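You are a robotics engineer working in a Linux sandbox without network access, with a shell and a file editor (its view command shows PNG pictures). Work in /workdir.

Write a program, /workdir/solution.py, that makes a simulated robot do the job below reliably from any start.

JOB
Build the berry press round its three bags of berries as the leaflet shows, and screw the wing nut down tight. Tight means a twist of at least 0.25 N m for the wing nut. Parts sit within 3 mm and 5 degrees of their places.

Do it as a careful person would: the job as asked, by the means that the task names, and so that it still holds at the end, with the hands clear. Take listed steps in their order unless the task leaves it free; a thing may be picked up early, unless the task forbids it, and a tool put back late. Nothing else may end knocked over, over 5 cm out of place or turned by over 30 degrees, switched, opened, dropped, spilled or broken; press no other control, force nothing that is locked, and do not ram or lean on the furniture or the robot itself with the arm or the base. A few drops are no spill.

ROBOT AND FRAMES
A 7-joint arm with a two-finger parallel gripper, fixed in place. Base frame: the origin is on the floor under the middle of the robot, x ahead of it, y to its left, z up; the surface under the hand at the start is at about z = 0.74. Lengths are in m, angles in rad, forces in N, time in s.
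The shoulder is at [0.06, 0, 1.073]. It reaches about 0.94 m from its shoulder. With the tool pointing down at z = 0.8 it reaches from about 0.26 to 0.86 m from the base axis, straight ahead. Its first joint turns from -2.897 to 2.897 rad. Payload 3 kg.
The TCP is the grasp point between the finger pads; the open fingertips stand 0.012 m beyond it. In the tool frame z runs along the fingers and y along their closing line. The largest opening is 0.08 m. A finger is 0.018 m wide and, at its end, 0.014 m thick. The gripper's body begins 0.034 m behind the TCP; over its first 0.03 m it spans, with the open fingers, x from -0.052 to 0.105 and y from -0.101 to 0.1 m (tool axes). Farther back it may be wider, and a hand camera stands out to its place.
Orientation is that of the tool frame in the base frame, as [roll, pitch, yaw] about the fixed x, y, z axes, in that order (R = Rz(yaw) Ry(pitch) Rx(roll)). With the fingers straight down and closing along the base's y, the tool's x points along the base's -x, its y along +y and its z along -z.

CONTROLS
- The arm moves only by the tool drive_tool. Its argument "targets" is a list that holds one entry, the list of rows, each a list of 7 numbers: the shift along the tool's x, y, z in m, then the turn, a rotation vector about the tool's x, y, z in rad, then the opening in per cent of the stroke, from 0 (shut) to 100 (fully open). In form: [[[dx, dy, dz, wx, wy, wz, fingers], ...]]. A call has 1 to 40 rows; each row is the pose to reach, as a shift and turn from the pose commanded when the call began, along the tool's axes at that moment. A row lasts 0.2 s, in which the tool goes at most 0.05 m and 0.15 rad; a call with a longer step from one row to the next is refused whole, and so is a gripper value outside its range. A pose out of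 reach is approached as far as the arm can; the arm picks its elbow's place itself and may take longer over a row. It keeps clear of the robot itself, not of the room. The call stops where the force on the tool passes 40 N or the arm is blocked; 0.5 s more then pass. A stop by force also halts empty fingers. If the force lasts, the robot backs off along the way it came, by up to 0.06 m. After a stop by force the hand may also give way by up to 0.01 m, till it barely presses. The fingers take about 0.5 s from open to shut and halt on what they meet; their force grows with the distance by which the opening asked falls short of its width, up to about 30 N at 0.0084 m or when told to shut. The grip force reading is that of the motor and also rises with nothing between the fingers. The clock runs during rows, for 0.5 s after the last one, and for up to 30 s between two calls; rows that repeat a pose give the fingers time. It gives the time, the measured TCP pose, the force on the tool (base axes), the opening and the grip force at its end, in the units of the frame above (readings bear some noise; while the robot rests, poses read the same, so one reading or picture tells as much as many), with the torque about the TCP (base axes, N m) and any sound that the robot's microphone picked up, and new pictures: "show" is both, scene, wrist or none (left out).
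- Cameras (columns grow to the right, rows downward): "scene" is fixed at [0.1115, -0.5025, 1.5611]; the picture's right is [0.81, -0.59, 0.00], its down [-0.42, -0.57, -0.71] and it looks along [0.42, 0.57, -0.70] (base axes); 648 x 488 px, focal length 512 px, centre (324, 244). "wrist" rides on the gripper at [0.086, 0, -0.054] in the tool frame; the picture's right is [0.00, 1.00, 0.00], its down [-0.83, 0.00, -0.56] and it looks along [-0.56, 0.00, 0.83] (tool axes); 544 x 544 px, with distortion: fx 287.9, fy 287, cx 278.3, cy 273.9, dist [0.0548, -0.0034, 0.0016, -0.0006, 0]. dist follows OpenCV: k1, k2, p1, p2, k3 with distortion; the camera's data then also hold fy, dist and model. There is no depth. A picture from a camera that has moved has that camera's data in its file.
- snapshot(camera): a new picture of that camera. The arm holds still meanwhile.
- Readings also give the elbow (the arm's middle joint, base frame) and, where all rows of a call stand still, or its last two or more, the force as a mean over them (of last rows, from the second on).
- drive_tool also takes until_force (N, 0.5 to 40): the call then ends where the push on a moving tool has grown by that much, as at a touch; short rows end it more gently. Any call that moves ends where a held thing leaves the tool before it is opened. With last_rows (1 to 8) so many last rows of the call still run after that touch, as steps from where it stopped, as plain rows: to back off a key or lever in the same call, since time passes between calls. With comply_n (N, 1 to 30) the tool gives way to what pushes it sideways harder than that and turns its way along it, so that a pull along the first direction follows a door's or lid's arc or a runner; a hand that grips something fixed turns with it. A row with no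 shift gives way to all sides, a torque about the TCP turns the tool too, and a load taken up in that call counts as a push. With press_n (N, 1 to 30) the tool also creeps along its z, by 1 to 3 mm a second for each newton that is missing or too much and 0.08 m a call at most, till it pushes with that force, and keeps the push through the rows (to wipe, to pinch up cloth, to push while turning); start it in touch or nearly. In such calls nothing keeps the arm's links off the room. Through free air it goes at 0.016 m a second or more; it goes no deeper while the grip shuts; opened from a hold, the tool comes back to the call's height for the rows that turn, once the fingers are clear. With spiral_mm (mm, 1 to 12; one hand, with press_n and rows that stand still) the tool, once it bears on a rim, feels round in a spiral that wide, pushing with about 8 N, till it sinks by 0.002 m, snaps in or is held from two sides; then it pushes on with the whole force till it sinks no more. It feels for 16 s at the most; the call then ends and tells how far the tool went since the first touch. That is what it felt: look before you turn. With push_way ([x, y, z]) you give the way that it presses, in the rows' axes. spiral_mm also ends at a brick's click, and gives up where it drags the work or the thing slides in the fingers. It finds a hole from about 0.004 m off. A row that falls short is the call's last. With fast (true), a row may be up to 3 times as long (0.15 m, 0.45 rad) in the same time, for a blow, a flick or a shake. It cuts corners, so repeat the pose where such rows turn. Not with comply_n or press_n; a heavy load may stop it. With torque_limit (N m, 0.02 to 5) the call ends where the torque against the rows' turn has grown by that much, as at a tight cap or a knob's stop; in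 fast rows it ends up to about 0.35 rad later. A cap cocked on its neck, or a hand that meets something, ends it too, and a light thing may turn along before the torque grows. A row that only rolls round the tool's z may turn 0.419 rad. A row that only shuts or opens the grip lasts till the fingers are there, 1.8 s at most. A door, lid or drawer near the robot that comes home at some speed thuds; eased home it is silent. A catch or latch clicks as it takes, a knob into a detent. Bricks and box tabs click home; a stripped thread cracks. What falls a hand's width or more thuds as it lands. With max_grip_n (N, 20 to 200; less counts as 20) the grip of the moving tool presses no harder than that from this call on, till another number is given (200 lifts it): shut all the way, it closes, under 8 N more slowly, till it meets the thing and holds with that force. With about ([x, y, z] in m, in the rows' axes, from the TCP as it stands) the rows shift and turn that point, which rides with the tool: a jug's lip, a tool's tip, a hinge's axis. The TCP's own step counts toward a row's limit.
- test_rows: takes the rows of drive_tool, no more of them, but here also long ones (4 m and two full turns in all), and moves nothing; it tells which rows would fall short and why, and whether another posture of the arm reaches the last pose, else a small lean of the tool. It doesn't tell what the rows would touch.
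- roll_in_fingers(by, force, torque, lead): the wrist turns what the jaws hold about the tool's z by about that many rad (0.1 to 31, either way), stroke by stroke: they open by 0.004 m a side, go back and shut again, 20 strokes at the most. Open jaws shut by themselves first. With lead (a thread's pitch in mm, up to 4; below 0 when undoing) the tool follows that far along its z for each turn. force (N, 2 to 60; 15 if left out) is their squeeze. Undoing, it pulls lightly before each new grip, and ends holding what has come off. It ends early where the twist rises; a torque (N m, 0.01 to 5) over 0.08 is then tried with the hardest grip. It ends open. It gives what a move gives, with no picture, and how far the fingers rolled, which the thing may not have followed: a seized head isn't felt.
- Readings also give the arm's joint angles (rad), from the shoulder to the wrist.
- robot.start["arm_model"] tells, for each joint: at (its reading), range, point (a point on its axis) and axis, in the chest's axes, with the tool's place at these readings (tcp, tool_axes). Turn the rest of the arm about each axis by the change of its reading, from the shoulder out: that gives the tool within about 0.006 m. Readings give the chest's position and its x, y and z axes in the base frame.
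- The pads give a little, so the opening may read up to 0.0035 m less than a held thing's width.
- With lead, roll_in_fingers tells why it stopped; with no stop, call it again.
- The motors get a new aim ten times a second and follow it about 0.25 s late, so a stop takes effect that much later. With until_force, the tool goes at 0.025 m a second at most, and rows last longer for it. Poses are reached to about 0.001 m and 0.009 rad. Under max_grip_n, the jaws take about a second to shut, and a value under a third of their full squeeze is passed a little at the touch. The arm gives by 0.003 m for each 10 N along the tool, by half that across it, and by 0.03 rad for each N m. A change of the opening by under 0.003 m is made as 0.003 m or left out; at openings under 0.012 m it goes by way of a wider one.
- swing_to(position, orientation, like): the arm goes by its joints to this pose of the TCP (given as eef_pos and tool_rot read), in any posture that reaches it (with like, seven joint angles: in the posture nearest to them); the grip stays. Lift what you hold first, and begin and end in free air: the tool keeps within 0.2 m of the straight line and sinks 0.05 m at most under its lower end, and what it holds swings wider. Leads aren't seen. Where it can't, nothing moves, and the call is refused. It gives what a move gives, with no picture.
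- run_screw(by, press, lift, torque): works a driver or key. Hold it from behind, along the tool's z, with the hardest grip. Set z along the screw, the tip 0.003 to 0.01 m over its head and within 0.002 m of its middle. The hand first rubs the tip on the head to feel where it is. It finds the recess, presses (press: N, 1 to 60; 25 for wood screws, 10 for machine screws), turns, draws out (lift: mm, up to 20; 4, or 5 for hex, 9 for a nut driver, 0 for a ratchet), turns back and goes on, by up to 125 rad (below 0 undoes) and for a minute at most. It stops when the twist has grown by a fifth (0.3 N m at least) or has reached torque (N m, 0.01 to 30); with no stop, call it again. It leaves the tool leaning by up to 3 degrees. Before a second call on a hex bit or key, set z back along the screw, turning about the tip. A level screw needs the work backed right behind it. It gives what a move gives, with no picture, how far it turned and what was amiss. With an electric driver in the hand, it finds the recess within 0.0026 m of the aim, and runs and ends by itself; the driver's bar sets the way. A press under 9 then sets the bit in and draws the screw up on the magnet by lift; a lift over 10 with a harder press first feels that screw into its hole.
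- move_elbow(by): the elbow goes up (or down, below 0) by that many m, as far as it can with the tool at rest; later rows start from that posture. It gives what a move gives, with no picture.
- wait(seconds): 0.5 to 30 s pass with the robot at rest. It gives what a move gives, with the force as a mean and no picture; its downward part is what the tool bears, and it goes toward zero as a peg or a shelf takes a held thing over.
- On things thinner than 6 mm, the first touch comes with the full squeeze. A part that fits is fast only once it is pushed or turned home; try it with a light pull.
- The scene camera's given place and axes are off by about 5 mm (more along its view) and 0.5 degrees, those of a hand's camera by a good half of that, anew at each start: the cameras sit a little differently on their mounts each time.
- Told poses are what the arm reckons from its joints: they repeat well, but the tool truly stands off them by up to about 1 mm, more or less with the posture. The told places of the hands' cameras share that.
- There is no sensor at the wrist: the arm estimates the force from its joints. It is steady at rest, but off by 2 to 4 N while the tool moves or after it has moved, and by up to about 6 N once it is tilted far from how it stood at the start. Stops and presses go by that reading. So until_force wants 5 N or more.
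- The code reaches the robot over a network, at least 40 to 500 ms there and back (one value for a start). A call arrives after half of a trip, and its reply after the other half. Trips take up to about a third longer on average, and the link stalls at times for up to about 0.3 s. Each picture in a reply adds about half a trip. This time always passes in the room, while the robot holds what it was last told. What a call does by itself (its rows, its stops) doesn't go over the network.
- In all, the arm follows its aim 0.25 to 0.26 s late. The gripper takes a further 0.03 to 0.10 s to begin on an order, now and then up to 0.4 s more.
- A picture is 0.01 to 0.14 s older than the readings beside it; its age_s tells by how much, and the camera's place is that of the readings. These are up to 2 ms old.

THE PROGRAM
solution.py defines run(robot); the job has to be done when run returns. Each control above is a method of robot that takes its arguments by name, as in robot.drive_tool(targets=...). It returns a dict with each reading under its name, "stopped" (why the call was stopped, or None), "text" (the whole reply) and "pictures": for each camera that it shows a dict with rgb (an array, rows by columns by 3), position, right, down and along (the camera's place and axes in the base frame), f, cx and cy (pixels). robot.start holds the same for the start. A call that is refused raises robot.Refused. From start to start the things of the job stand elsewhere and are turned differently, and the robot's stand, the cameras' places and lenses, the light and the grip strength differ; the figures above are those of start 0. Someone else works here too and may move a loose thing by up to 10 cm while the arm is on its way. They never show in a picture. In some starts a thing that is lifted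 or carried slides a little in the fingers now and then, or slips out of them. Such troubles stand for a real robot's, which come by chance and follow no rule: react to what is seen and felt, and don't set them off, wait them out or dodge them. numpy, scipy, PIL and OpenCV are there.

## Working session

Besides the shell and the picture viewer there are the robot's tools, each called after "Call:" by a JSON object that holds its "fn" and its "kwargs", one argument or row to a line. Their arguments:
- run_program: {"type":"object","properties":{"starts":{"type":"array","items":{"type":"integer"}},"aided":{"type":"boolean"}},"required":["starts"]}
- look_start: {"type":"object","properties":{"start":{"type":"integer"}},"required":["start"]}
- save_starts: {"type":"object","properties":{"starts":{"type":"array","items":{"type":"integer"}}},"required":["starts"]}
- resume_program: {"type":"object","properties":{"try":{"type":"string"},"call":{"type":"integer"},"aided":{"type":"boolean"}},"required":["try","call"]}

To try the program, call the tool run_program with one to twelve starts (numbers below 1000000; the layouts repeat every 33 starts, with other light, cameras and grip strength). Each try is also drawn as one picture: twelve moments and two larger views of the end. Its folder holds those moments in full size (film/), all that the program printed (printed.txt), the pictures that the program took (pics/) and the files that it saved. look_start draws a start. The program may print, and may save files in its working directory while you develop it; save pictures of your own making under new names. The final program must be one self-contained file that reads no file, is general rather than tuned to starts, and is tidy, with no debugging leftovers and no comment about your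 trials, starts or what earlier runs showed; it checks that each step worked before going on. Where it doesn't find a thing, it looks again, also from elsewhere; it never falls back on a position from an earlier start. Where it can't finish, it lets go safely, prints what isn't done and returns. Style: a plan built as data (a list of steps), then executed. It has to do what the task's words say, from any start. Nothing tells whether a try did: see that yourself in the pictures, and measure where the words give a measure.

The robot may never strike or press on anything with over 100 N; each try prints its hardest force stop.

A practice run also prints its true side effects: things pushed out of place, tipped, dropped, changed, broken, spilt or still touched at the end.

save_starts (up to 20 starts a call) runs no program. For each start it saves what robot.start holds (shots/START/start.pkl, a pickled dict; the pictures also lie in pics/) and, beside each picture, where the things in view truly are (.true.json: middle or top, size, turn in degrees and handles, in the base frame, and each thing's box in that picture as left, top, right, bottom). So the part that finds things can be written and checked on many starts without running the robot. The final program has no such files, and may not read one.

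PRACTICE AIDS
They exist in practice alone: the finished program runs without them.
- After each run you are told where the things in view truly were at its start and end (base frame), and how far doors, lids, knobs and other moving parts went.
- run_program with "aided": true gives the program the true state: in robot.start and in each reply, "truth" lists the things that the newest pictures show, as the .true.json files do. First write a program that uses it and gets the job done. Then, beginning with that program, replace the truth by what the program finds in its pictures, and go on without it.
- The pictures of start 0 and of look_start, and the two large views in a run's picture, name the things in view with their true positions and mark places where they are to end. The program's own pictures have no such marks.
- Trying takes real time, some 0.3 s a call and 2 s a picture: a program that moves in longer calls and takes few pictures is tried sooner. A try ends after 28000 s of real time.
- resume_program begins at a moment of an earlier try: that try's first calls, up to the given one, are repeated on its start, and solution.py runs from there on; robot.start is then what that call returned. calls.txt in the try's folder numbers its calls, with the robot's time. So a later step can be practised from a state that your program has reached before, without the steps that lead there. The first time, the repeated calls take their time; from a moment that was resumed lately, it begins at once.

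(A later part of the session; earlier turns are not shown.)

```bash
cd /workdir && wc -l dev/p*.py && cat dev/p6_job.py
```

```text
   98 dev/p1_geo.py
  176 dev/p2_shapes.py
  159 dev/p3_view.py
  145 dev/p4_find.py
  157 dev/p5_arm.py
  824 dev/p6_job.py
 1559 total
# ---------------------------------------------------------------- the parts and how they are handled

@dataclass(eq=False)
class Part:
    """Heights are those of the part's underside above the table."""
    shape: Shape
    count: int
    width: float            # between the pads
    slack: float            # how much wider the jaws open to take it
    grips: list             # poses of the hand in the part's frame
    turns: tuple = ()       # turns about its axis that are as good in its seat
    entry: float = 0.0      # where it begins to enter its seat
    engaged: float = 0.0    # from here down it may be let go
    room: float = 1.2 * MM  # kept between the hand and the press
    tolerance: float = 2.6 * MM
    play: tuple = (1.2 * MM, 1.2 * MM, 0.0)
    levels: tuple = (4 * MM,)       # at which it is searched for
    wobble: tuple = (2 * MM, 0.4 * MM, 2 * MM, 0.01, 0.05, 0.01)
    askew: float = 0.0              # how much wider it may be where it is taken at a slant
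    becomes: "Part" = None          # of a fallen part: what it is once it has been set right
    righted: np.ndarray = None      # and the frame that it then has

    @property
    def kind(self):
        return self if self.becomes is None else self.becomes.kind


@dataclass(eq=False)
class Thing:
    part: Part
    pose: np.ndarray
    misses: int = 0


def alike(one, other):
    return one.part is other.part and apart(one.pose, other.pose) < 7 * MM


ALL_ROUND = np.arange(0, 360, 10) * DEG
BOTH_WAYS = np.array([0, math.pi])
FLOOR, SOCKET_TOP, STAVE_TOP, SPINDLE_TOP = 36 * MM, 51 * MM, 151 * MM, 194 * MM

BAGS = Part(BAG, 3, 46.5 * MM, 22 * MM, [hand_at(69 * MM * UP, yaw, lean * DEG) for lean in (13, 17, 21) for yaw in ALL_ROUND],
            ALL_ROUND, entry=SOCKET_TOP, engaged=FLOOR + 3.5 * MM)
STAVES = Part(STAVE, 10, 9.3 * MM, 18 * MM,
              [hand_at(z * MM * UP, yaw, lean * DEG) for z, lean in ((117, 0), (116, 10), (115, 20), (115, 30), (121, 0)) for yaw in BOTH_WAYS],
              BOTH_WAYS, entry=SOCKET_TOP, engaged=SOCKET_TOP - 2.5 * MM, room=2.7 * MM, play=(2.5 * MM, 0.7 * MM, 0.0))
HOOPS = Part(HOOP, 1, 15 * MM, 16 * MM,
             [hand_at(74 * MM * heading(at) + 23.5 * MM * UP, at + side * math.pi / 2) for at in ALL_ROUND for side in (1, -1)],
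             ALL_ROUND, entry=STAVE_TOP, engaged=STAVE_TOP - 4 * MM, tolerance=2.1 * MM,
             wobble=(1.5 * MM, 0.7 * MM, 2 * MM, 0.03, 0.04, 0.02))
BOARDS = Part(BOARD, 1, 45.8 * MM, 16 * MM, [hand_at(30 * MM * heading(yaw) + 27.2 * MM * UP, yaw) for yaw in BOTH_WAYS],
              BOTH_WAYS, entry=SPINDLE_TOP, engaged=118 * MM)
BLOCKS = Part(BLOCK, 1, 52 * MM, 18 * MM, [hand_at(24.5 * MM * UP, yaw) for yaw in ALL_ROUND],
              ALL_ROUND, entry=SPINDLE_TOP, engaged=146 * MM)
WASHERS = Part(WASHER, 1, 39.4 * MM, 18 * MM, [hand_at(z * MM * UP, yaw) for z in (10, 13) for yaw in ALL_ROUND],
               ALL_ROUND, entry=SPINDLE_TOP, engaged=186 * MM, levels=(12 * MM, 4 * MM))
NUTS = Part(NUT, 1, 30.8 * MM, 18 * MM, [hand_at(24 * MM * UP, yaw) for yaw in BOTH_WAYS],
            ALL_ROUND, entry=SPINDLE_TOP, engaged=191 * MM)
ON_TRAYS = (BAGS, HOOPS, BOARDS, BLOCKS, WASHERS, NUTS)
PARTS = (STAVES, *ON_TRAYS)


def lying_grips(level, ends, alongs, backs, leans, rolls=(0,), skews=(0,)):
    """Grips across a lying part, towards one end of it and with the camera beyond that end; in mm and degrees."""
    return [upright(yaw=end * DEG) @ frame((along * MM, 0, level * MM), spin([roll * DEG, 0, 0]))
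            @ hand_at(np.zeros(3), math.pi + skew * DEG, -lean * DEG) @ frame((0, 0, -back * MM))
            for end, along, back, lean, roll, skew in grid(ends, alongs, backs, leans, rolls, skews)]


FALLEN = (
    Part(FLAT_STAVE, 0, 34 * MM, 11 * MM, lying_grips(5, (0, 180), range(46, 20, -4), (5, 8.3, 10), (0, 15), (-15, 0, 15)),
         levels=(3 * MM, 19 * MM), wobble=(2 * MM, 0.7 * MM, 2 * MM, 0.1, 0.05, 0.01),
         becomes=STAVES, righted=frame((-57.5 * MM, 0, 5 * MM), [[0, 0, 1], [1, 0, 0], [0, 1, 0]])),
    Part(EDGE_STAVE, 0, 9.3 * MM, 12 * MM, lying_grips(28, (0, 180), range(46, 20, -4), (2, 7), (0, 15)),
         becomes=STAVES, righted=frame((-57.5 * MM, 0, 17 * MM), [[0, 0, 1], [0, -1, 0], [1, 0, 0]])),
)
# A toppled bag is taken anyhow and laid out in the open, where it can be taken by its head and stood up.
LAID_OUT = Part(LYING_BAG, 0, 46.5 * MM, 22 * MM, lying_grips(23, [0], [20], [3], [25]),
                becomes=BAGS, righted=frame((-39 * MM, 0, 23 * MM), [[0, 0, 1], [0, 1, 0], [-1, 0, 0]]))
TOPPLED = Part(LYING_BAG, 0, 46.5 * MM, 30 * MM, lying_grips(23, (0, 180), (0, 11, 22), [4], (0, 12, 25, -15, -30), (0, -15, 15), (0, -30, 30)),
               askew=16 * MM, becomes=LAID_OUT, righted=np.eye(4))

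SLIDES = grid(span(6 * MM, 1.5 * MM), [0], np.arange(-9, 13, 1.5) * MM, [0], span(14 * DEG, DEG), [0])
NUDGES = grid(span(6 * MM, MM), span(6 * MM, MM), [0], [0], [0], span(3 * DEG, DEG))
PERCHES = grid(span(4 * MM, 2 * MM), span(4 * MM, 2 * MM), np.arange(0, 25, 2) * MM, span(0.06, 0.03), span(0.06, 0.03), [0])
TURNS = grid([0], [0], span(3 * MM, 1.5 * MM), [0], [0], span(60 * DEG, 3 * DEG))
RING_SHIFTS = grid(span(5 * MM, 0.5 * MM), span(5 * MM, 0.5 * MM), span(4 * MM, 4 * MM), [0], [0], [0])
BARE_PLACES = [upright(x, y, TABLE, yaw) for x, y, yaw in grid(np.arange(0.3, 0.47, 0.04), np.arange(-0.25, 0.51, 0.05), ALL_ROUND)
               if math.hypot(x, y) > 0.42]
SEARCH = np.array([(0, 0, 0), (0, 0, 0), (1, 0, 0), (-1, 0, 0), (0, 1, 0), (0, -1, 0), (2, 0, 0), (-2, 0, 0)])

SURVEYS = (  # x, y, distance of the camera, turn of the hand against its bearing
    [(0.64, 0.45, 0.43, 160 * DEG), (0.62, 0.13, 0.43, 160 * DEG), (0.62, -0.19, 0.43, 160 * DEG)],
    [(x, y, 0.33, 90 * DEG) for x, ys in ((0.5, (-0.25, 0.0, 0.25, 0.5)), (0.7, (0.5, 0.25, 0.0, -0.25))) for y in ys],
)
CALIBRATION_POSES = (  # turn against the bearing, offset from the spindle, height, lean
    (170 * DEG, 0.01, 0.25, 0.0), (85 * DEG, 0.01, 0.25, 0.2), (0.0, 0.03, 0.26, 0.4), (0.0, -0.03, 0.24, -0.15), (-90 * DEG, 0.01, 0.25, 0.0))
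TIGHT = 0.55


# ---------------------------------------------------------------- the job

class Job:
    def __init__(self, robot):
        self.arm = Arm(robot)
        self.pan = None
        self.trays = []
        self.loose = []         # things still to be fitted
        self.built = []         # things in the press, with poses in the pan's frame
        self.held = None        # the thing in the hand, with its pose in the hand's frame
        self.taken_from = None
        self.mirages = []       # sightings that a close look did not bear out
        self.slots = []         # the holders from which staves were taken
        self.dropped_at = None  # where a stave was lost
        self.tray_home = None

    # -------- what is where

    def press(self):
        return [] if self.pan is None else [(PAN, self.pan)] + [(t.part.shape, self.pan @ t.pose) for t in self.built]

    def scenery(self, without=None):
        return (self.press() + [(TRAY, pose) for pose in self.trays] + [(SLOT, pose) for pose in self.slots]
                + [(t.part.shape, t.pose) for t in self.loose if t is not without])

    def in_hand(self):
        return [(self.held.part.shape, self.arm.pose @ self.held.pose)] if self.held else []

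    def tray_under(self, pose):
        return next((tray for tray in self.trays if np.all(np.abs((inverse(tray) @ pose)[:2, 3]) < (0.167, 0.14))), None)

    def ground(self, pose):
        return TABLE + (0.0 if self.tray_under(pose) is None else 4 * MM)

    # -------- moving about

    def go(self, *targets, **options):
        """A move that nothing should stop."""
        stopped = self.arm.move(*targets, **options)
        self.check_hold()
        if stopped:
            raise Trouble(f"the arm was stopped: {stopped}")

    def check_hold(self):
        if self.held and self.arm.gap < self.held.part.width - 5 * MM:
            part, self.held = self.held.part, None
            self.loose.append(Thing(part, self.taken_from))
            self.dropped_at = self.taken_from if part.kind is STAVES else self.dropped_at
            raise Trouble(f"the {part.shape.name} slipped out of the fingers")

    def safe_height(self, hand, over_press):
        """The height of the hand at which it and its load clear the things below."""
        points = hand_points(self.arm.gap)
        if self.held:
            points = np.vstack([points, carry(self.held.pose, self.held.part.shape.hull)])
        return TABLE + (0.222 if over_press else 0.142) - (points @ hand[2, :3]).min()

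    def travel(self, target):
        """Up, over and down to the target."""
        if self.arm.contorted():
            self.go(at_height(self.arm.aim, max(self.arm.aim[2, 3], self.safe_height(self.arm.aim, True) + 0.06)))
            self.arm.unwind(hand_at(SHOULDER + 0.5 * heading(bearing(self.arm.aim)) + 0.08 * UP, bearing(self.arm.aim)))
        start = self.arm.aim
        route = [at_height(start, max(start[2, 3], self.safe_height(start, self.pan is None or apart(start, self.pan) < 0.15)))]
        end = at_height(target, max(target[2, 3], self.safe_height(target, self.pan is None or apart(target, self.pan) < 0.15)))
        legs = math.ceil(apart(start, target) / 0.15)
        for k in range(1, legs):
            stop = between(route[0], end, k / legs)
            stop = at_height(stop, max(stop[2, 3], self.safe_height(stop, self.pan is None or apart(stop, self.pan) < 0.25)))
            while stretch(stop) > LONGEST_STRETCH:
                stop = shifted(stop, -0.01 * heading(bearing(stop)))
            route.append(stop)
        self.go(route[0], *route, end, end, target, target, rest=0)
        self.arm.settle()

    def viewpoint(self, place, distance, turn, lean=0.3):
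        """The reachable pose of the hand from which the camera has the place in the middle of its free view."""
        yaw = bearing(frame(place)) + turn
        for lean in np.arange(lean, -0.5, -0.1):
            hand = hand_at(place, yaw, lean)
            camera = hand @ self.arm.mount
            ray = camera[:3, :3] @ [0, -0.28, 0.96]
            hand = shifted(hand, place - distance * ray - camera[:3, 3])
            if reachable(hand):
                return hand
        while stretch(hand) > EASY_STRETCH:
            hand = shifted(hand, -0.01 * heading(bearing(hand)))
        return hand

    def look_from(self, hand):
        self.travel(hand)
        return self.arm.look()

    def handiest(self, hands, opening, things, also=lambda hand: 0.0):
        """The index of the pose with the most room and the least stretch, or None if none will do."""
        points, now = hand_points(opening), tilt_and_yaw(self.arm.aim)[1]
        costs = []
        for hand in hands:
            cost = math.inf
            if reachable(hand):
                placed = carry(hand, points)
                room = clearance(placed, things)
                if room > 0.5 * MM and placed[:, 2].min() > self.ground(hand) + 0.5 * MM:
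                    tilt, yaw = tilt_and_yaw(hand)
                    cost = (max(0.0, 7 * MM - room) / MM + 0.3 * max(0.0, stretch(hand) - EASY_STRETCH) / MM
                            + 4 * np.linalg.norm(tilt) + 0.2 * abs(yaw - now) + also(hand))
            costs.append(cost)
        return int(np.argmin(costs)) if min(costs) < math.inf else None

    # -------- finding things

    def survey(self):
        """Looks over the table until the pan and all loose parts are found."""
        if not self.held:
            self.arm.opening = FULLY_OPEN
        fallen, views = self.find_fallen(), []
        for stops in SURVEYS:
            if abs(stops[-1][1] - self.arm.aim[1, 3]) < abs(stops[0][1] - self.arm.aim[1, 3]):
                stops = stops[::-1]
            views += [self.look_from(self.viewpoint(np.array([x, y, TABLE]), distance, turn)) for x, y, distance, turn in stops]
            if self.pan is None:
                self.pan = self.pan_among(views, ROUGHLY_RESTING)
            if self.pan is not None and self.take_stock(views, fallen):
                return
        if self.pan is None:
            raise Trouble("the pan is not to be seen")

    def pan_among(self, views, sigma=RESTING):
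        """The pan's pose as seen best, wherever it stands in the views."""
        found = []
        for view in views:
            found += sightings(view, PAN, TABLE, view.eye, 0.3, self.in_hand(), 4, sigma)
            if self.built:
                riders = [(t.part.shape, t.pose) for t in self.built]
                guesses = [pose for _, pose in found]
                if any(shape is HOOP for shape, _ in riders):
                    guesses += sweep(view, HOOP, TABLE + 133.5 * MM, view.eye, 0.3, 2)
                found = [self.loaded_pan(view, guess, riders) for guess in guesses]
        score, pose = max(found, key=lambda sighting: sighting[0], default=(0.0, None))
        return at_height(pose, TABLE) if score > 0.5 else None

    def loaded_pan(self, view, guess, riders):
        """Fits the pan at a guessed place, with what is built on it, over all its turns."""
        fits = []
        for yaw in yaw_of(self.pan) + span(45 * DEG, 3 * DEG):
            pose = upright(*guess[:2, 3], TABLE, yaw)
            things = [(PAN, pose)] + [(shape, pose @ seat) for shape, seat in riders]
            seen = [(view.edges(shape, place, things + self.in_hand()), place) for shape, place in things]
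            fits.append((sum(len(edges) * view.scores(edges, place, view.soft) for edges, place in seen), pose, things))
        _, pose, things = max(fits, key=lambda fit: fit[0])
        return track(view, PAN, pose, things[1:] + self.in_hand(), NUDGES, RESTING)[::-1]

    def take_stock(self, views, fallen):
        """Lists the trays and the loose parts anew; tells whether all were found."""
        trays = [sighting for view in views for sighting in sightings(view, TRAY, TABLE, view.eye, 0.25, self.press(), 3)]
        self.trays, self.loose = [], list(fallen)
        for score, pose in sorted(trays, key=lambda sighting: -sighting[0]):
            if score > 0.45 and all(apart(pose, tray) > 0.27 for tray in self.trays):
                self.trays.append(turned_like(pose, upright(), math.pi))
        self.accept(self.in_slots(views) + self.search(views, ON_TRAYS))
        self.accept(self.search(views, (STAVES, TOPPLED)))
        return not any(self.missing(part) for part in PARTS)

    def missing(self, part):
        return max(0, part.count - sum(thing.part.kind is part for thing in self.built + self.loose + [self.held] if thing))

    def in_slots(self, views):
        """The best sighting of a stave at each of the slots, whichever tray has them."""
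        found = []
        for tray, slot in itertools.product(self.trays if self.missing(STAVES) else (), SLOT_PLACES):
< truncated lines 280-515 >
...       raise Trouble(f"there is no room to set the {part.shape.name} down")
        return max(places, key=lambda option: option[0])[1]

    def set_right(self):
        """Sets the fallen part in the hand down on the bare table, turning the hand over as far as that takes."""
        part = self.held.part
        if part in FALLEN and inverse(self.held.pose)[0, 3] < 0:
            self.held.pose, self.taken_from = (pose @ upright(yaw=math.pi) for pose in (self.held.pose, self.taken_from))
        place = self.bare_place()
        hand = place @ inverse(self.held.pose @ part.righted)
        erect = hand_at(hand[:3, 3] + 0.12 * UP, tilt_and_yaw(hand)[1])
        self.travel(erect)
        self.go(shifted(hand, 0.08 * UP))
        if part in FALLEN:
            self.watch_held(self.arm.look())
            hand = place @ inverse(self.held.pose @ part.righted)
        self.go(shifted(hand, 8 * MM * UP), step=0.02)
        self.arm.feel(-0.014 * UP, 7)
        self.check_hold()
        self.release()
        self.loose.append(Thing(part.becomes, place))
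        self.go(erect)

    # -------- the tray

    def slide_tray(self, tray, distance):
        """Hooks both fingertips on the tray's near rim and slides it along its length; gives its new pose."""
        start, rim = (-0.148, -0.155) if distance < 0 else (-0.19, -0.179)
        hand = tray @ hand_at((start, 0, 0.0185), 0.0, -8 * DEG)
        self.arm.opening = 0.06
        self.travel(shifted(hand, 0.03 * UP))
        self.arm.feel(-0.03 * UP)
        if self.arm.pose[2, 3] < hand[2, 3] + 4 * MM:
            self.arm.feel((rim - start + distance) * tray[:3, 0], 30)
            self.arm.shift(-math.copysign(6 * MM, distance) * tray[:3, 0])
        self.go(shifted(self.arm.aim, 0.05 * UP), step=0.02)
        moved = self.find_tray(tray @ upright(distance / 2))
        self.slots = [moved @ inverse(tray) @ slot if apart(slot, tray) < 0.2 else slot for slot in self.slots]
        return moved

    def find_tray(self, tray):
        """Measures a tray that is near the given pose."""
        view = self.look_from(self.viewpoint(tray[:3, 3], 0.4, 0.0, 0.0))
        found = sightings(view, TRAY, TABLE, tray[:3, 3], 0.13, self.press(), 3)
        if not found or found[0][0] < 0.4:
            raise Trouble("the tray is not to be seen")
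        tray = turned_like(found[0][1], upright(), math.pi)
        self.trays = [pose for pose in self.trays if apart(pose, tray) > 0.25] + [tray]
        return tray

    def draw_near(self, thing):
        """Pulls the tray towards the robot until the thing on it is within easy reach."""
        tray = self.tray_under(thing.pose)
        if tray is None:
            return
        distance = next((d for d in np.arange(0.01, 0.2, 0.01) if self.choose_grip(thing, -d * tray[:3, 0]) is not None), None)
        if distance is not None:
            tray = self.find_tray(tray)
            self.tray_home = tray if self.tray_home is None else self.tray_home
            self.slide_tray(tray, -distance - 0.015)
            self.survey()

    def return_tray(self):
        if self.tray_home is None:
            return
        tray = self.find_tray(min(self.trays + [self.tray_home @ upright(-0.1)], key=lambda pose: apart(pose, self.tray_home)))
        for _ in range(3):
            distance = (inverse(tray) @ self.tray_home)[0, 3]
            if distance < 0.02:
                self.tray_home = None
                return
            tray = self.slide_tray(tray, distance - 0.008)
        raise Trouble("the tray did not slide back")

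    # -------- fitting a part

    def lowest(self, seat):
        """How low the held part's underside can go at its seat before the hand would touch the press."""
        part = self.held.part
        points = carry(self.pan @ seat @ inverse(self.held.pose), hand_points(part.width + 12 * MM))
        for rise in np.arange(-3, 30, 0.5) * MM:
            if clearance(points + rise * UP, self.press()) > part.room:
                return seat[2, 3] + rise
        return math.inf

    def choose_turn(self, seat):
        """The seat, turned in the one of its equal ways that suits the hand best."""
        part = self.held.part
        seats = [seat @ upright(yaw=turn) for turn in part.turns]
        hands = [self.pan @ at_height(pose, max(pose[2, 3], part.engaged)) @ inverse(self.held.pose) for pose in seats]

        def preference(hand):
            cost = 0.0 if reachable(at_height(hand, self.safe_height(hand, True))) else math.inf
            if part is NUTS:        # leaves the wrist room for half a turn
                cost += 5 * abs(twist(hand) - 135 * DEG)
            return cost

        best = self.handiest(hands, part.width + 12 * MM, self.press(), preference)
        if best is None:
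            raise Trouble(f"the hand cannot bring the {part.shape.name} to its place")
        return seats[best]

    def hover(self, seat, height):
        return self.pan @ at_height(seat, height) @ inverse(self.held.pose)

    def insert(self, seat):
        """Lowers the held part into its seat, until it may be let go; gives the seat as turned."""
        part = self.held.part
        for aside in SEARCH:
            seat = self.choose_turn(seat)
            self.travel(self.hover(seat, SPINDLE_TOP + 0.02))
            view = self.arm.look()
            self.watch_held(view)
            if not self.watch_pan(view):
                continue
            self.go(self.hover(seat, SPINDLE_TOP + 0.02), self.hover(seat, part.entry + 8 * MM), step=0.03)
            if part.entry < SPINDLE_TOP and not self.watch_pan(self.arm.look()):
                continue
            self.arm.centre(self.held.pose[:3, 3], carry(self.pan @ seat, aside * part.play))
            self.arm.feel((TABLE + self.lowest(seat) - self.underside()) * UP)
            self.check_hold()
            if self.underside() < TABLE + part.engaged:
                return seat
            self.go(shifted(self.arm.aim, (TABLE + part.entry + 8 * MM - self.underside()) * UP), step=0.01)
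        raise Trouble(f"the {part.shape.name} does not go into its place")

    def underside(self):
        return (self.arm.pose @ self.held.pose)[2, 3]

    def release(self):
        self.arm.jaws(self.held.part.width + self.held.part.askew + 12 * MM)
        self.held = None
        self.go(shifted(self.arm.aim, 0.02 * UP), shifted(self.arm.aim, 0.085 * UP), step=0.02, rest=1)

    def inspect(self, part, seat):
        """Looks whether the part sits in its seat, and mends small faults; if it sits askew, it counts as loose again."""
        sigma = (3 * MM, 3 * MM, 1e-5, 1e-5, 1e-5, 1e-5) if part is BAGS else (1.5 * MM, 1.5 * MM, 3 * MM, 0.02, 0.02, 0.03)
        middle = part.shape.hull[:, 2].max() / 2 * UP
        askew = []
        for turn in (None, 0.0, 120 * DEG, 0.0, 120 * DEG):
            if turn is not None:
                self.travel(self.viewpoint(carry(self.pan @ seat, 2 * middle), 0.22, turn, 0.0))
            view = self.arm.look()
            self.built.append(Thing(part, seat))
            try:
                still = self.watch_pan(view)
            finally:
                self.built.pop()
            goal = self.pan @ seat
            pose, score = track(view, part.shape, goal, self.press(), NUDGES if part is BAGS else PERCHES, sigma)
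            if not still or score < 0.35:
                continue
            off = carry(pose, middle) - carry(goal, middle)
            skew = tilt_of(pose) if part is NUTS else angle_between(turned_like(pose, goal, part.shape.period), goal)
            miss = np.linalg.norm(off) if skew < 4.5 * DEG else math.inf
            if miss < part.tolerance or part is STAVES and miss < 9 * MM and self.tap_home(goal):
                self.built.append(Thing(part, seat))
                return
            if part is HOOPS and miss < 9 * MM and abs(off[2]) < 2 * MM:
                self.centre_hoop(goal, off * [1, 1, 0])
                continue
            askew.append(Thing(part, pose))
            if len(askew) == 2:
                break
        self.loose += askew[-1:]
        raise Trouble(f"the {part.shape.name} does not sit in its place")

    def centre_hoop(self, goal, off):
        """Pushes the hoop back to the middle from outside, with the shut fingertips."""
        angle = math.atan2(off[1], off[0])
        hands = [hand_at(goal[:3, 3] + 89.6 * MM * heading(angle) + 25 * MM * UP, angle + turn) for turn in BOTH_WAYS]
        best = self.handiest(hands, 0.0, self.press())
        if best is not None:
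            back = off + 6 * MM * heading(angle)
            self.arm.opening = 0.0
            self.travel(shifted(hands[best], back))
            self.arm.feel(hands[best][:3, 3] - self.arm.pose[:3, 3], 8)
            self.go(shifted(self.arm.aim, back), shifted(self.arm.aim, back + 0.06 * UP), step=0.02)

    def tap_home(self, stave):
        """Presses on the stave's top with the shut fingertips; tells whether it then stands at its full depth."""
        hand = min((stave @ hand_at(127 * MM * UP, yaw) for yaw in BOTH_WAYS),
                   key=lambda hand: angle_between(hand, self.arm.aim) + 9 * (not reachable(hand)))
        self.arm.opening = 0.0
        self.travel(shifted(hand, 0.02 * UP))
        self.arm.feel(-0.022 * UP, 14)
        height = self.arm.pose[2, 3] - hand[2, 3]
        self.go(shifted(hand, 0.05 * UP), step=0.02)
        return height < 1.5 * MM

    def fit(self, part, seat):
        self.fetch(part)
        seat = self.insert(seat)
        self.release()
        self.inspect(part, seat)

    # -------- the nut

    def start_nut(self, part, seat):
        """Sets the nut on the spindle and gives it its first half turn."""
        self.fetch(part)
        self.insert(seat)
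        self.half_turn(0.2)
        seat = self.nut_in_hand()
        self.release()
        self.inspect(part, seat)

    def nut_in_hand(self):
        pose = inverse(self.pan) @ self.arm.pose @ self.held.pose
        return upright(z=pose[2, 3], yaw=yaw_of(pose))

    def half_turn(self, step):
        """Turns the held nut clockwise as far as the wrist goes; tells whether it met resistance."""
        return self.arm.roll(min(math.pi, twist(self.arm.aim) - TWIST_RANGE[0]), step, press_n=5, torque_limit=TIGHT)

    def watch_nut(self, nut):
        """Looks at the nut from above, the wrist wound back; gives the hand's pose for the next grip."""
        def grip():
            return max((self.pan @ nut.pose @ grip for grip in nut.part.grips), key=lambda hand: twist(hand) * reachable(hand))

        for _ in range(4):
            above = shifted(grip(), 0.03 * UP)
            if apart(above, self.arm.aim) < 0.01:
                self.arm.roll(twist(self.arm.aim) - twist(above), 0.4)
            else:
                self.travel(above)
            view = self.arm.look()
            if self.watch_pan(view):
                pose, score = track(view, NUT, self.pan @ nut.pose, self.press()[:-1], TURNS, (MM, MM, 3 * MM, 0.01, 0.01, 1.0))
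                if score > 0.35:
                    pose = inverse(self.pan) @ pose
                    nut.pose = upright(z=pose[2, 3], yaw=yaw_of(pose))
                    return grip()
        raise Trouble("the nut is not to be seen on the spindle")

    def screw_down(self, seat_height):
        """Runs the nut down by half turns, with a look before each new grip, and tightens it."""
        arm, nut, tight = self.arm, self.built[-1], False
        for _ in range(24):
            hand = self.watch_nut(nut)
            down = nut.pose[2, 3] < seat_height + 2.2 * MM
            if tight and down:
                return
            arm.settle()
            self.go(shifted(hand, 0.03 * UP))
            arm.feel(-0.03 * UP, 12)
            if arm.pose[2, 3] < hand[2, 3] + 3 * MM:
                arm.jaws(0.0)
            if abs(arm.gap - nut.part.width) < 3.5 * MM:
                self.held = Thing(nut.part, inverse(hand) @ self.pan @ nut.pose)
                stopped = self.half_turn(0.15 if down else 0.3)
                tight = stopped and down and self.holds_twist()
                if stopped and not down:
                    arm.roll(max(-math.pi, twist(arm.aim) - TWIST_RANGE[1]), 0.2, torque_limit=2 * TIGHT)
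                nut.pose, self.held = self.nut_in_hand(), None
            arm.jaws(nut.part.width + 14 * MM)
            self.go(at_height(arm.aim, hand[2, 3] + 0.03), step=0.02)
        raise Trouble("the nut does not get tight")

    def holds_twist(self):
        """Winds on in small steps until the fingers bear on the wings with well over the twist asked."""
        for _ in range(45):
            if twist(self.arm.aim) < TWIST_RANGE[0] or self.arm.roll(0.022):
                break
            if self.arm.reading["wrist_torque"][2] > TIGHT + 0.1:
                return True
        return False

    # -------- ending

    def let_go(self):
        """Sets down what is still in the hand and leaves the hand clear above the table."""
        if self.held:
            hand = self.taken_from @ inverse(self.held.pose)
            self.travel(shifted(hand, 0.03 * UP))
            self.arm.feel(-0.032 * UP)
            self.release()
        self.go(at_height(self.arm.aim, max(self.arm.aim[2, 3], TABLE + 0.3)))


def on_ring(radius, angle, z):
    return upright(*(radius * heading(angle))[:2], z, angle + math.pi / 2)


# Seats are in the pan's frame, whose x points to the spout.
PLAN = [
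    ("find the pan and the parts", Job.survey, ()),
    ("measure the pan and the camera", Job.calibrate, ()),
    *((f"stand bag {k + 1} between the ribs", Job.fit, (BAGS, on_ring(34 * MM, angle, FLOOR))) for k, angle in enumerate(RIBS + 60 * DEG)),
    *((f"stand stave {k + 1} in its socket", Job.fit, (STAVES, on_ring(69.7 * MM, angle, FLOOR))) for k, angle in enumerate(SOCKETS)),
    ("push the tray back", Job.return_tray, ()),
    ("put the hoop over the staves", Job.fit, (HOOPS, upright(z=133.5 * MM))),
    ("lay the board on the bags", Job.fit, (BOARDS, upright(z=114 * MM, yaw=math.pi / 2))),
    ("put the block on the board", Job.fit, (BLOCKS, upright(z=142 * MM))),
    ("put the washer on the block", Job.fit, (WASHERS, upright(z=172 * MM))),
    ("start the wing nut on the spindle", Job.start_nut, (NUTS, upright(z=178 * MM))),
    ("screw the wing nut down tight", Job.screw_down, (178 * MM,)),
]
ATTEMPTS = 10


def carry_out(job, name, action, arguments):
    for _ in range(ATTEMPTS):
        try:
            action(job, *arguments)
            return True
        except (Trouble, ValueError, cv2.error) as trouble:
            print(f"{name}: {trouble}")
    return False


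def run(robot):
    job = Job(robot)
    left = list(PLAN)
    while left and carry_out(job, *left[0]):
        left.pop(0)
    carry_out(job, "let go", Job.let_go, ())
    print("Not done: " + "; ".join(name for name, *_ in left) if left else "The press is built and the wing nut is tight.")
```

```bash
cd /workdir && sed -n 268,522p dev/p6_job.py
```

```text
    def in_slots(self, views):
        """The best sighting of a stave at each of the slots, whichever tray has them."""
        found = []
        for tray, slot in itertools.product(self.trays if self.missing(STAVES) else (), SLOT_PLACES):
            seen = [(score, Thing(STAVES, pose)) for view in views
                    for score, pose in sightings(view, STAVE, TABLE + slot[2], carry(tray, slot), 16 * MM, self.press(), 2)
                    if score > 0.42 and abs(wrapped(yaw_of(pose) - yaw_of(tray), math.pi)) < 6 * DEG]
            found += sorted(seen, key=lambda sighting: -sighting[0])[:1]
        return found

    def search(self, views, parts):
        """Scored sightings of the missing parts; one in an odd place, perhaps a picture on the leaflet, needs a second view."""
        seen = [(score, Thing(part, pose), view)
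                for part in parts if self.missing(part.kind) for level in part.levels for view in views
                for score, pose in sightings(view, part.shape, TABLE + level, view.eye, 0.3, self.press(), 3 + 3 * self.missing(part.kind))
                if score > 0.48]
        found = []
        for score, thing, view in seen:
            if thing.part in ON_TRAYS and self.tray_under(thing.pose) is not None:
                found.append((score, thing))
            elif any(alike(thing, again) for _, again, other in seen if other is not view):
                found.append((score - 0.2, thing))
        return found

    def accept(self, found):
        """Lists the best sightings that leave each other room, as many as are missing."""
        for _, thing in sorted(found, key=lambda sighting: -sighting[0]):
            taken = self.press() + [(t.part.shape, t.pose) for t in self.loose]
            if (self.missing(thing.part.kind) and not any(alike(thing, t) for t in self.mirages + self.loose)
                    and not any(overlap((thing.part.shape, thing.pose), other) for other in taken)):
                self.loose.append(thing)

    def find_fallen(self):
        """Looks from three sides for staves that lie near the place where one was lost."""
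        if self.dropped_at is None or sum(thing.part is STAVES for thing in self.built) == STAVES.count:
            return []
        place = at_height(self.dropped_at, TABLE)[:3, 3]
        views = [self.look_from(self.viewpoint(place, 0.34, turn, 0.0)) for turn in (170 * DEG, 80 * DEG, -10 * DEG)]
        return self.lying_in(views, place)

    def lying_in(self, views, place):
        fixed = self.press() + [(TRAY, pose) for pose in self.trays] + [(SLOT, pose) for pose in self.slots]
        guesses = [(score, Thing(part, pose)) for part in FALLEN for level in part.levels for view in views
                   for score, pose in sightings(view, part.shape, TABLE + level, place, 0.2, fixed, 4)]
        tried, fits = [], []
        for _, thing in sorted(guesses, key=lambda guess: -guess[0]):
            if len(tried) < 14 and not any(alike(thing, other) for other in tried):
                tried.append(thing)
                score, pose = anneal(views, thing.part.shape, thing.pose, fixed)
                if score > 0.61 and lies_there(views, thing.part.shape, pose, fixed):
                    fits.append((score, Thing(thing.part, pose)))
        fallen = []
        for _, thing in sorted(fits, key=lambda fit: -fit[0]):
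            if not (any(alike(thing, t) for t in self.mirages + fallen)
                    or any(overlap((thing.part.shape, thing.pose), (t.part.shape, t.pose), 3 * MM) for t in fallen)):
                fallen.append(thing)
        return fallen

    def calibrate(self):
        """Measures the camera's seat on the hand, and the pan, from five sides of the pan."""
        views, poses = [], []
        for turn, offset, height, lean in CALIBRATION_POSES * 2:
            yaw = bearing(self.pan) + turn
            view = self.look_from(hand_at(self.pan[:3, 3] + offset * heading(yaw) + height * UP, yaw, lean))
            found = sightings(view, PAN, TABLE, self.pan[:3, 3], 0.15, [], 3, ROUGHLY_RESTING)
            if not found or found[0][0] < 0.5:
                self.pan = None
                self.survey()
                continue
            self.pan = at_height(upright(*found[0][1][:3, 3], yaw_of(found[0][1])), TABLE)
            views, poses = views[-4:] + [view], poses[-4:] + [found[0][1]]
            if len(views) == 5:
                mount, pan = calibrate(views, poses, self.arm.mount)
                fits = [refine([view], PAN, pan, [], RESTING) for view in views]
                if all(score > 0.6 and apart(pose, pan) < 0.9 * MM for pose, score in fits):
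                    self.arm.mount = mount
                    self.pan = pan @ upright(yaw=SOCKETS[np.argmax(sum(spout_scores(view, pan, []) for view in views))])
                    return
                for view in views:
                    view.mount = self.arm.mount
        raise Trouble("the views of the pan do not agree")

    def watch_pan(self, view):
        """Updates the pan's pose; tells whether it still stood where it was last seen."""
        others = self.scenery()[1:] + self.in_hand()
        if len(view.edges(PAN, self.pan, others)) < 60:
            return True
        pose, score = track(view, PAN, self.pan, others, NUDGES, (1.5 * MM, 1.5 * MM, 1e-5, 1e-5, 1e-5, 0.015))
        if score > 0.5:
            still, self.pan = apart(pose, self.pan) < 3 * MM, pose
            return still
        self.find_pan()
        return False

    def find_pan(self):
        for turn, distance in ((0.0, 0.42), (90 * DEG, 0.42), (170 * DEG, 0.48)):
            pan = self.pan_among([self.look_from(self.viewpoint(self.pan[:3, 3], distance, turn, 0.0))])
            if pan is not None:
                self.pan = pan
                return
        raise Trouble("the pan is not to be seen")

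    def close_look(self, thing, hand):
        """Measures a loose thing from two places over the hand's grip on it; tells whether it is there."""
        part, others = thing.part, self.scenery(thing)
        aside = min((shifted(hand, side * hand[:3, 1] + 0.1 * UP) for side in (-0.045, 0.045)), key=stretch)
        views = [self.look_from(aside), self.look_from(shifted(hand, 0.07 * UP))]
        if part in FALLEN:
            found = [anneal(views, part.shape, thing.pose, others)]
        else:
            levels = {round(z, 3) for z in (thing.pose[2, 3], self.ground(thing.pose))}
            found = [triangulate(views, part.shape, pose, others)
                     for z in levels for _, pose in sightings(views[1], part.shape, z, thing.pose[:3, 3], 0.025, others, 2)]
        score, pose = max(found, key=lambda sighting: sighting[0], default=(0.0, None))
        if score < 0.45:
            return False
        if tilt_of(pose) < 3 * DEG:
            z = self.ground(pose) if pose[2, 3] < self.ground(pose) + 3 * MM else pose[2, 3]
            pose, _ = refine(views, part.shape, upright(*pose[:2, 3], z, yaw_of(pose)), others, RESTING)
        thing.pose = turned_like(pose, thing.pose, part.shape.period)
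        return True

    def look_down_on(self, bag):
        """Measures a lying bag from straight above; tells whether it is there."""
        view = self.look_from(self.viewpoint(bag.pose[:3, 3], 0.27, 160 * DEG))
        found = sightings(view, LYING_BAG, self.ground(bag.pose), bag.pose[:3, 3], 0.05, self.scenery(bag), 4)
        if not found or found[0][0] < 0.4:
            return False
        bag.pose = turned_like(found[0][1], bag.pose, math.pi)
        if bag.part is LAID_OUT:
            bag.pose = max((bag.pose @ upright(yaw=end) for end in BOTH_WAYS), key=self.ring_score)
        return True

    def ring_score(self, bag):
        """Looks at one end of a laid-out bag for the ring that ties its head."""
        view = self.look_from(shifted(bag @ LAID_OUT.grips[0], 0.05 * UP))
        return view.scores(BAG.top, bag @ LAID_OUT.righted @ step_of(RING_SHIFTS), view.sharp).max()

    # -------- taking a part

    def next_loose(self, part):
        """The nearest of its kind, the awkward ones last; but the farthest bag, so that the tray is drawn near only once."""
        if not any(thing.part.kind is part for thing in self.loose):
            self.survey()
        things = [thing for thing in self.loose if thing.part.kind is part]
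        if not things:
            self.mirages = []
            raise Trouble(f"no {part.shape.name} is to be seen")
        return min(things, key=lambda t: (t.part is not part, t.misses, apart(t.pose, frame(SHOULDER)) * (-1 if part is BAGS else 1)))

    def choose_grip(self, thing, nearer=np.zeros(3)):
        """The best grip on the thing, if it and its surroundings were shifted by nearer."""
        part = thing.part
        things = [(shape, shifted(pose, nearer)) for shape, pose in self.scenery(thing)]
        hands = [shifted(thing.pose, nearer) @ grip for grip in part.grips]
        best = self.handiest(hands, part.width + part.slack, things,
                             lambda hand: 300 * hand[2, 3] + max(0.0, 10 * MM - clearance(carry(hand, WRIST), things)) / MM)
        return None if best is None else part.grips[best]

    def fetch(self, part):
        while not self.held or self.held.part is not part:
            if self.held:
                self.set_right()
            thing = self.next_loose(part)
            if self.choose_grip(thing) is None:
                self.draw_near(thing)
                thing = self.next_loose(part)
            try:
                grip = self.home_in(thing)
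            except Trouble:     # the table is to be looked over again, without this sighting
                self.mirages.append(thing)
                if part is STAVES and self.dropped_at is None:
                    self.dropped_at = thing.pose
                self.loose = []
                raise
            self.grasp(thing, grip)

    def home_in(self, thing):
        """Looks closely until the hand is over the thing; gives the grip to take."""
        part, grip = thing.part, self.choose_grip(thing)
        self.arm.opening = part.width + part.slack
        for _ in range(4):
            if grip is None:
                break
            expected = thing.pose
            if not (self.look_down_on(thing) if part.shape is LYING_BAG else self.close_look(thing, expected @ grip)):
                raise Trouble(f"the {part.shape.name} is not where it was seen")
            grip = self.choose_grip(thing)
            if grip is not None and apart(thing.pose, expected) < 15 * MM:
                return grip
        raise Trouble(f"the hand cannot get at the {part.shape.name}")

    def grasp(self, thing, grip):
        part, hand = thing.part, thing.pose @ grip
        above = carry(thing.pose, part.shape.hull)[:, 2].max() - carry(hand, hand_points(0.0))[:, 2].min() + 6 * MM
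        if angle_between(hand, self.arm.aim) > 30 * DEG:
            self.travel(shifted(hand, 0.07 * UP))
        self.go(at_height(hand, self.arm.aim[2, 3]), shifted(hand, above * UP), step=0.02)
        self.arm.centre(np.zeros(3), hand[:3, 3])
        if apart(self.arm.pose, hand) < 3 * MM:
            self.arm.feel((hand[2, 3] - self.arm.pose[2, 3]) * UP, 10)
        if self.arm.pose[2, 3] - hand[2, 3] < 3 * MM:
            self.arm.jaws(0.0)
        if not -3.5 * MM < self.arm.gap - part.width < 3.5 * MM + part.askew:
            self.arm.jaws(part.width + part.slack)
            self.go(shifted(self.arm.aim, 0.05 * UP), step=0.02)
            thing.misses += 1
            raise Trouble(f"the fingers missed the {part.shape.name}")
        self.loose.remove(thing)
        self.held = Thing(part, inverse(at_height(hand, self.arm.pose[2, 3])) @ thing.pose)
        self.taken_from, self.mirages = thing.pose, []
        if part is STAVES and self.tray_under(thing.pose) is not None and not any(apart(thing.pose, slot) < 0.04 for slot in self.slots):
            self.slots.append(thing.pose)
        self.go(shifted(self.arm.aim, 0.025 * UP), step=0.01, rest=0)

    def watch_held(self, view):
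        """Measures how the part sits in the fingers."""
        part = self.held.part
        pose, score = track(view, part.shape, view.hand @ self.held.pose, self.press(), SLIDES, part.wobble, view.hand)
        if part is STAVES:
            pose, _ = refine([view], FOOTED_STAVE, swung_to_foot(view, pose), [], part.wobble, view.hand, reaches=(2.0, 1.5))
        if score > 0.3:
            self.held.pose = inverse(view.hand) @ pose

    def bare_place(self):
        """A roomy place for the fallen part in the hand: on the table in front of the trays, not too near the robot."""
        part, points = self.held.part, np.vstack([WRIST, hand_points(FULLY_OPEN)])
        places = []
        for place in BARE_PLACES:
            hands = [place @ inverse(self.held.pose @ part.righted)]
            if part is TOPPLED:     # either end may turn out to be the head
                hands += [place @ upright(yaw=end) @ LAID_OUT.grips[0] for end in BOTH_WAYS]
            aslant = abs(abs(twist(hands[-1])) - 98 * DEG)      # the wrist turns over most easily sideways
            if all(map(reachable, hands)) and (part is TOPPLED or aslant < 26 * DEG):
                body = carry(hands[0] @ self.held.pose, part.shape.hull)
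                room = clearance(np.vstack([body, *(carry(hand, points) for hand in hands)]), self.scenery())
                if room > 5 * MM:
                    places.append((min(room, 0.04) + 0.25 * min(apart(place, frame()), 0.54) - 0.01 * aslant, place))
        if not places:
            raise Trouble(f"there is no room to set the {part.shape.name} down")
        return max(places, key=lambda option: option[0])[1]

    def set_right(self):
        """Sets the fallen part in the hand down on the bare table, turning the hand over as far as that takes."""
        part = self.held.part
        if part in FALLEN and inverse(self.held.pose)[0, 3] < 0:
            self.held.pose, self.taken_from = (pose @ upright(yaw=math.pi) for pose in (self.held.pose, self.taken_from))
        place = self.bare_place()
        hand = place @ inverse(self.held.pose @ part.righted)
        erect = hand_at(hand[:3, 3] + 0.12 * UP, tilt_and_yaw(hand)[1])
        self.travel(erect)
        self.go(shifted(hand, 0.08 * UP))
        if part in FALLEN:
            self.watch_held(self.arm.look())
            hand = place @ inverse(self.held.pose @ part.righted)
```

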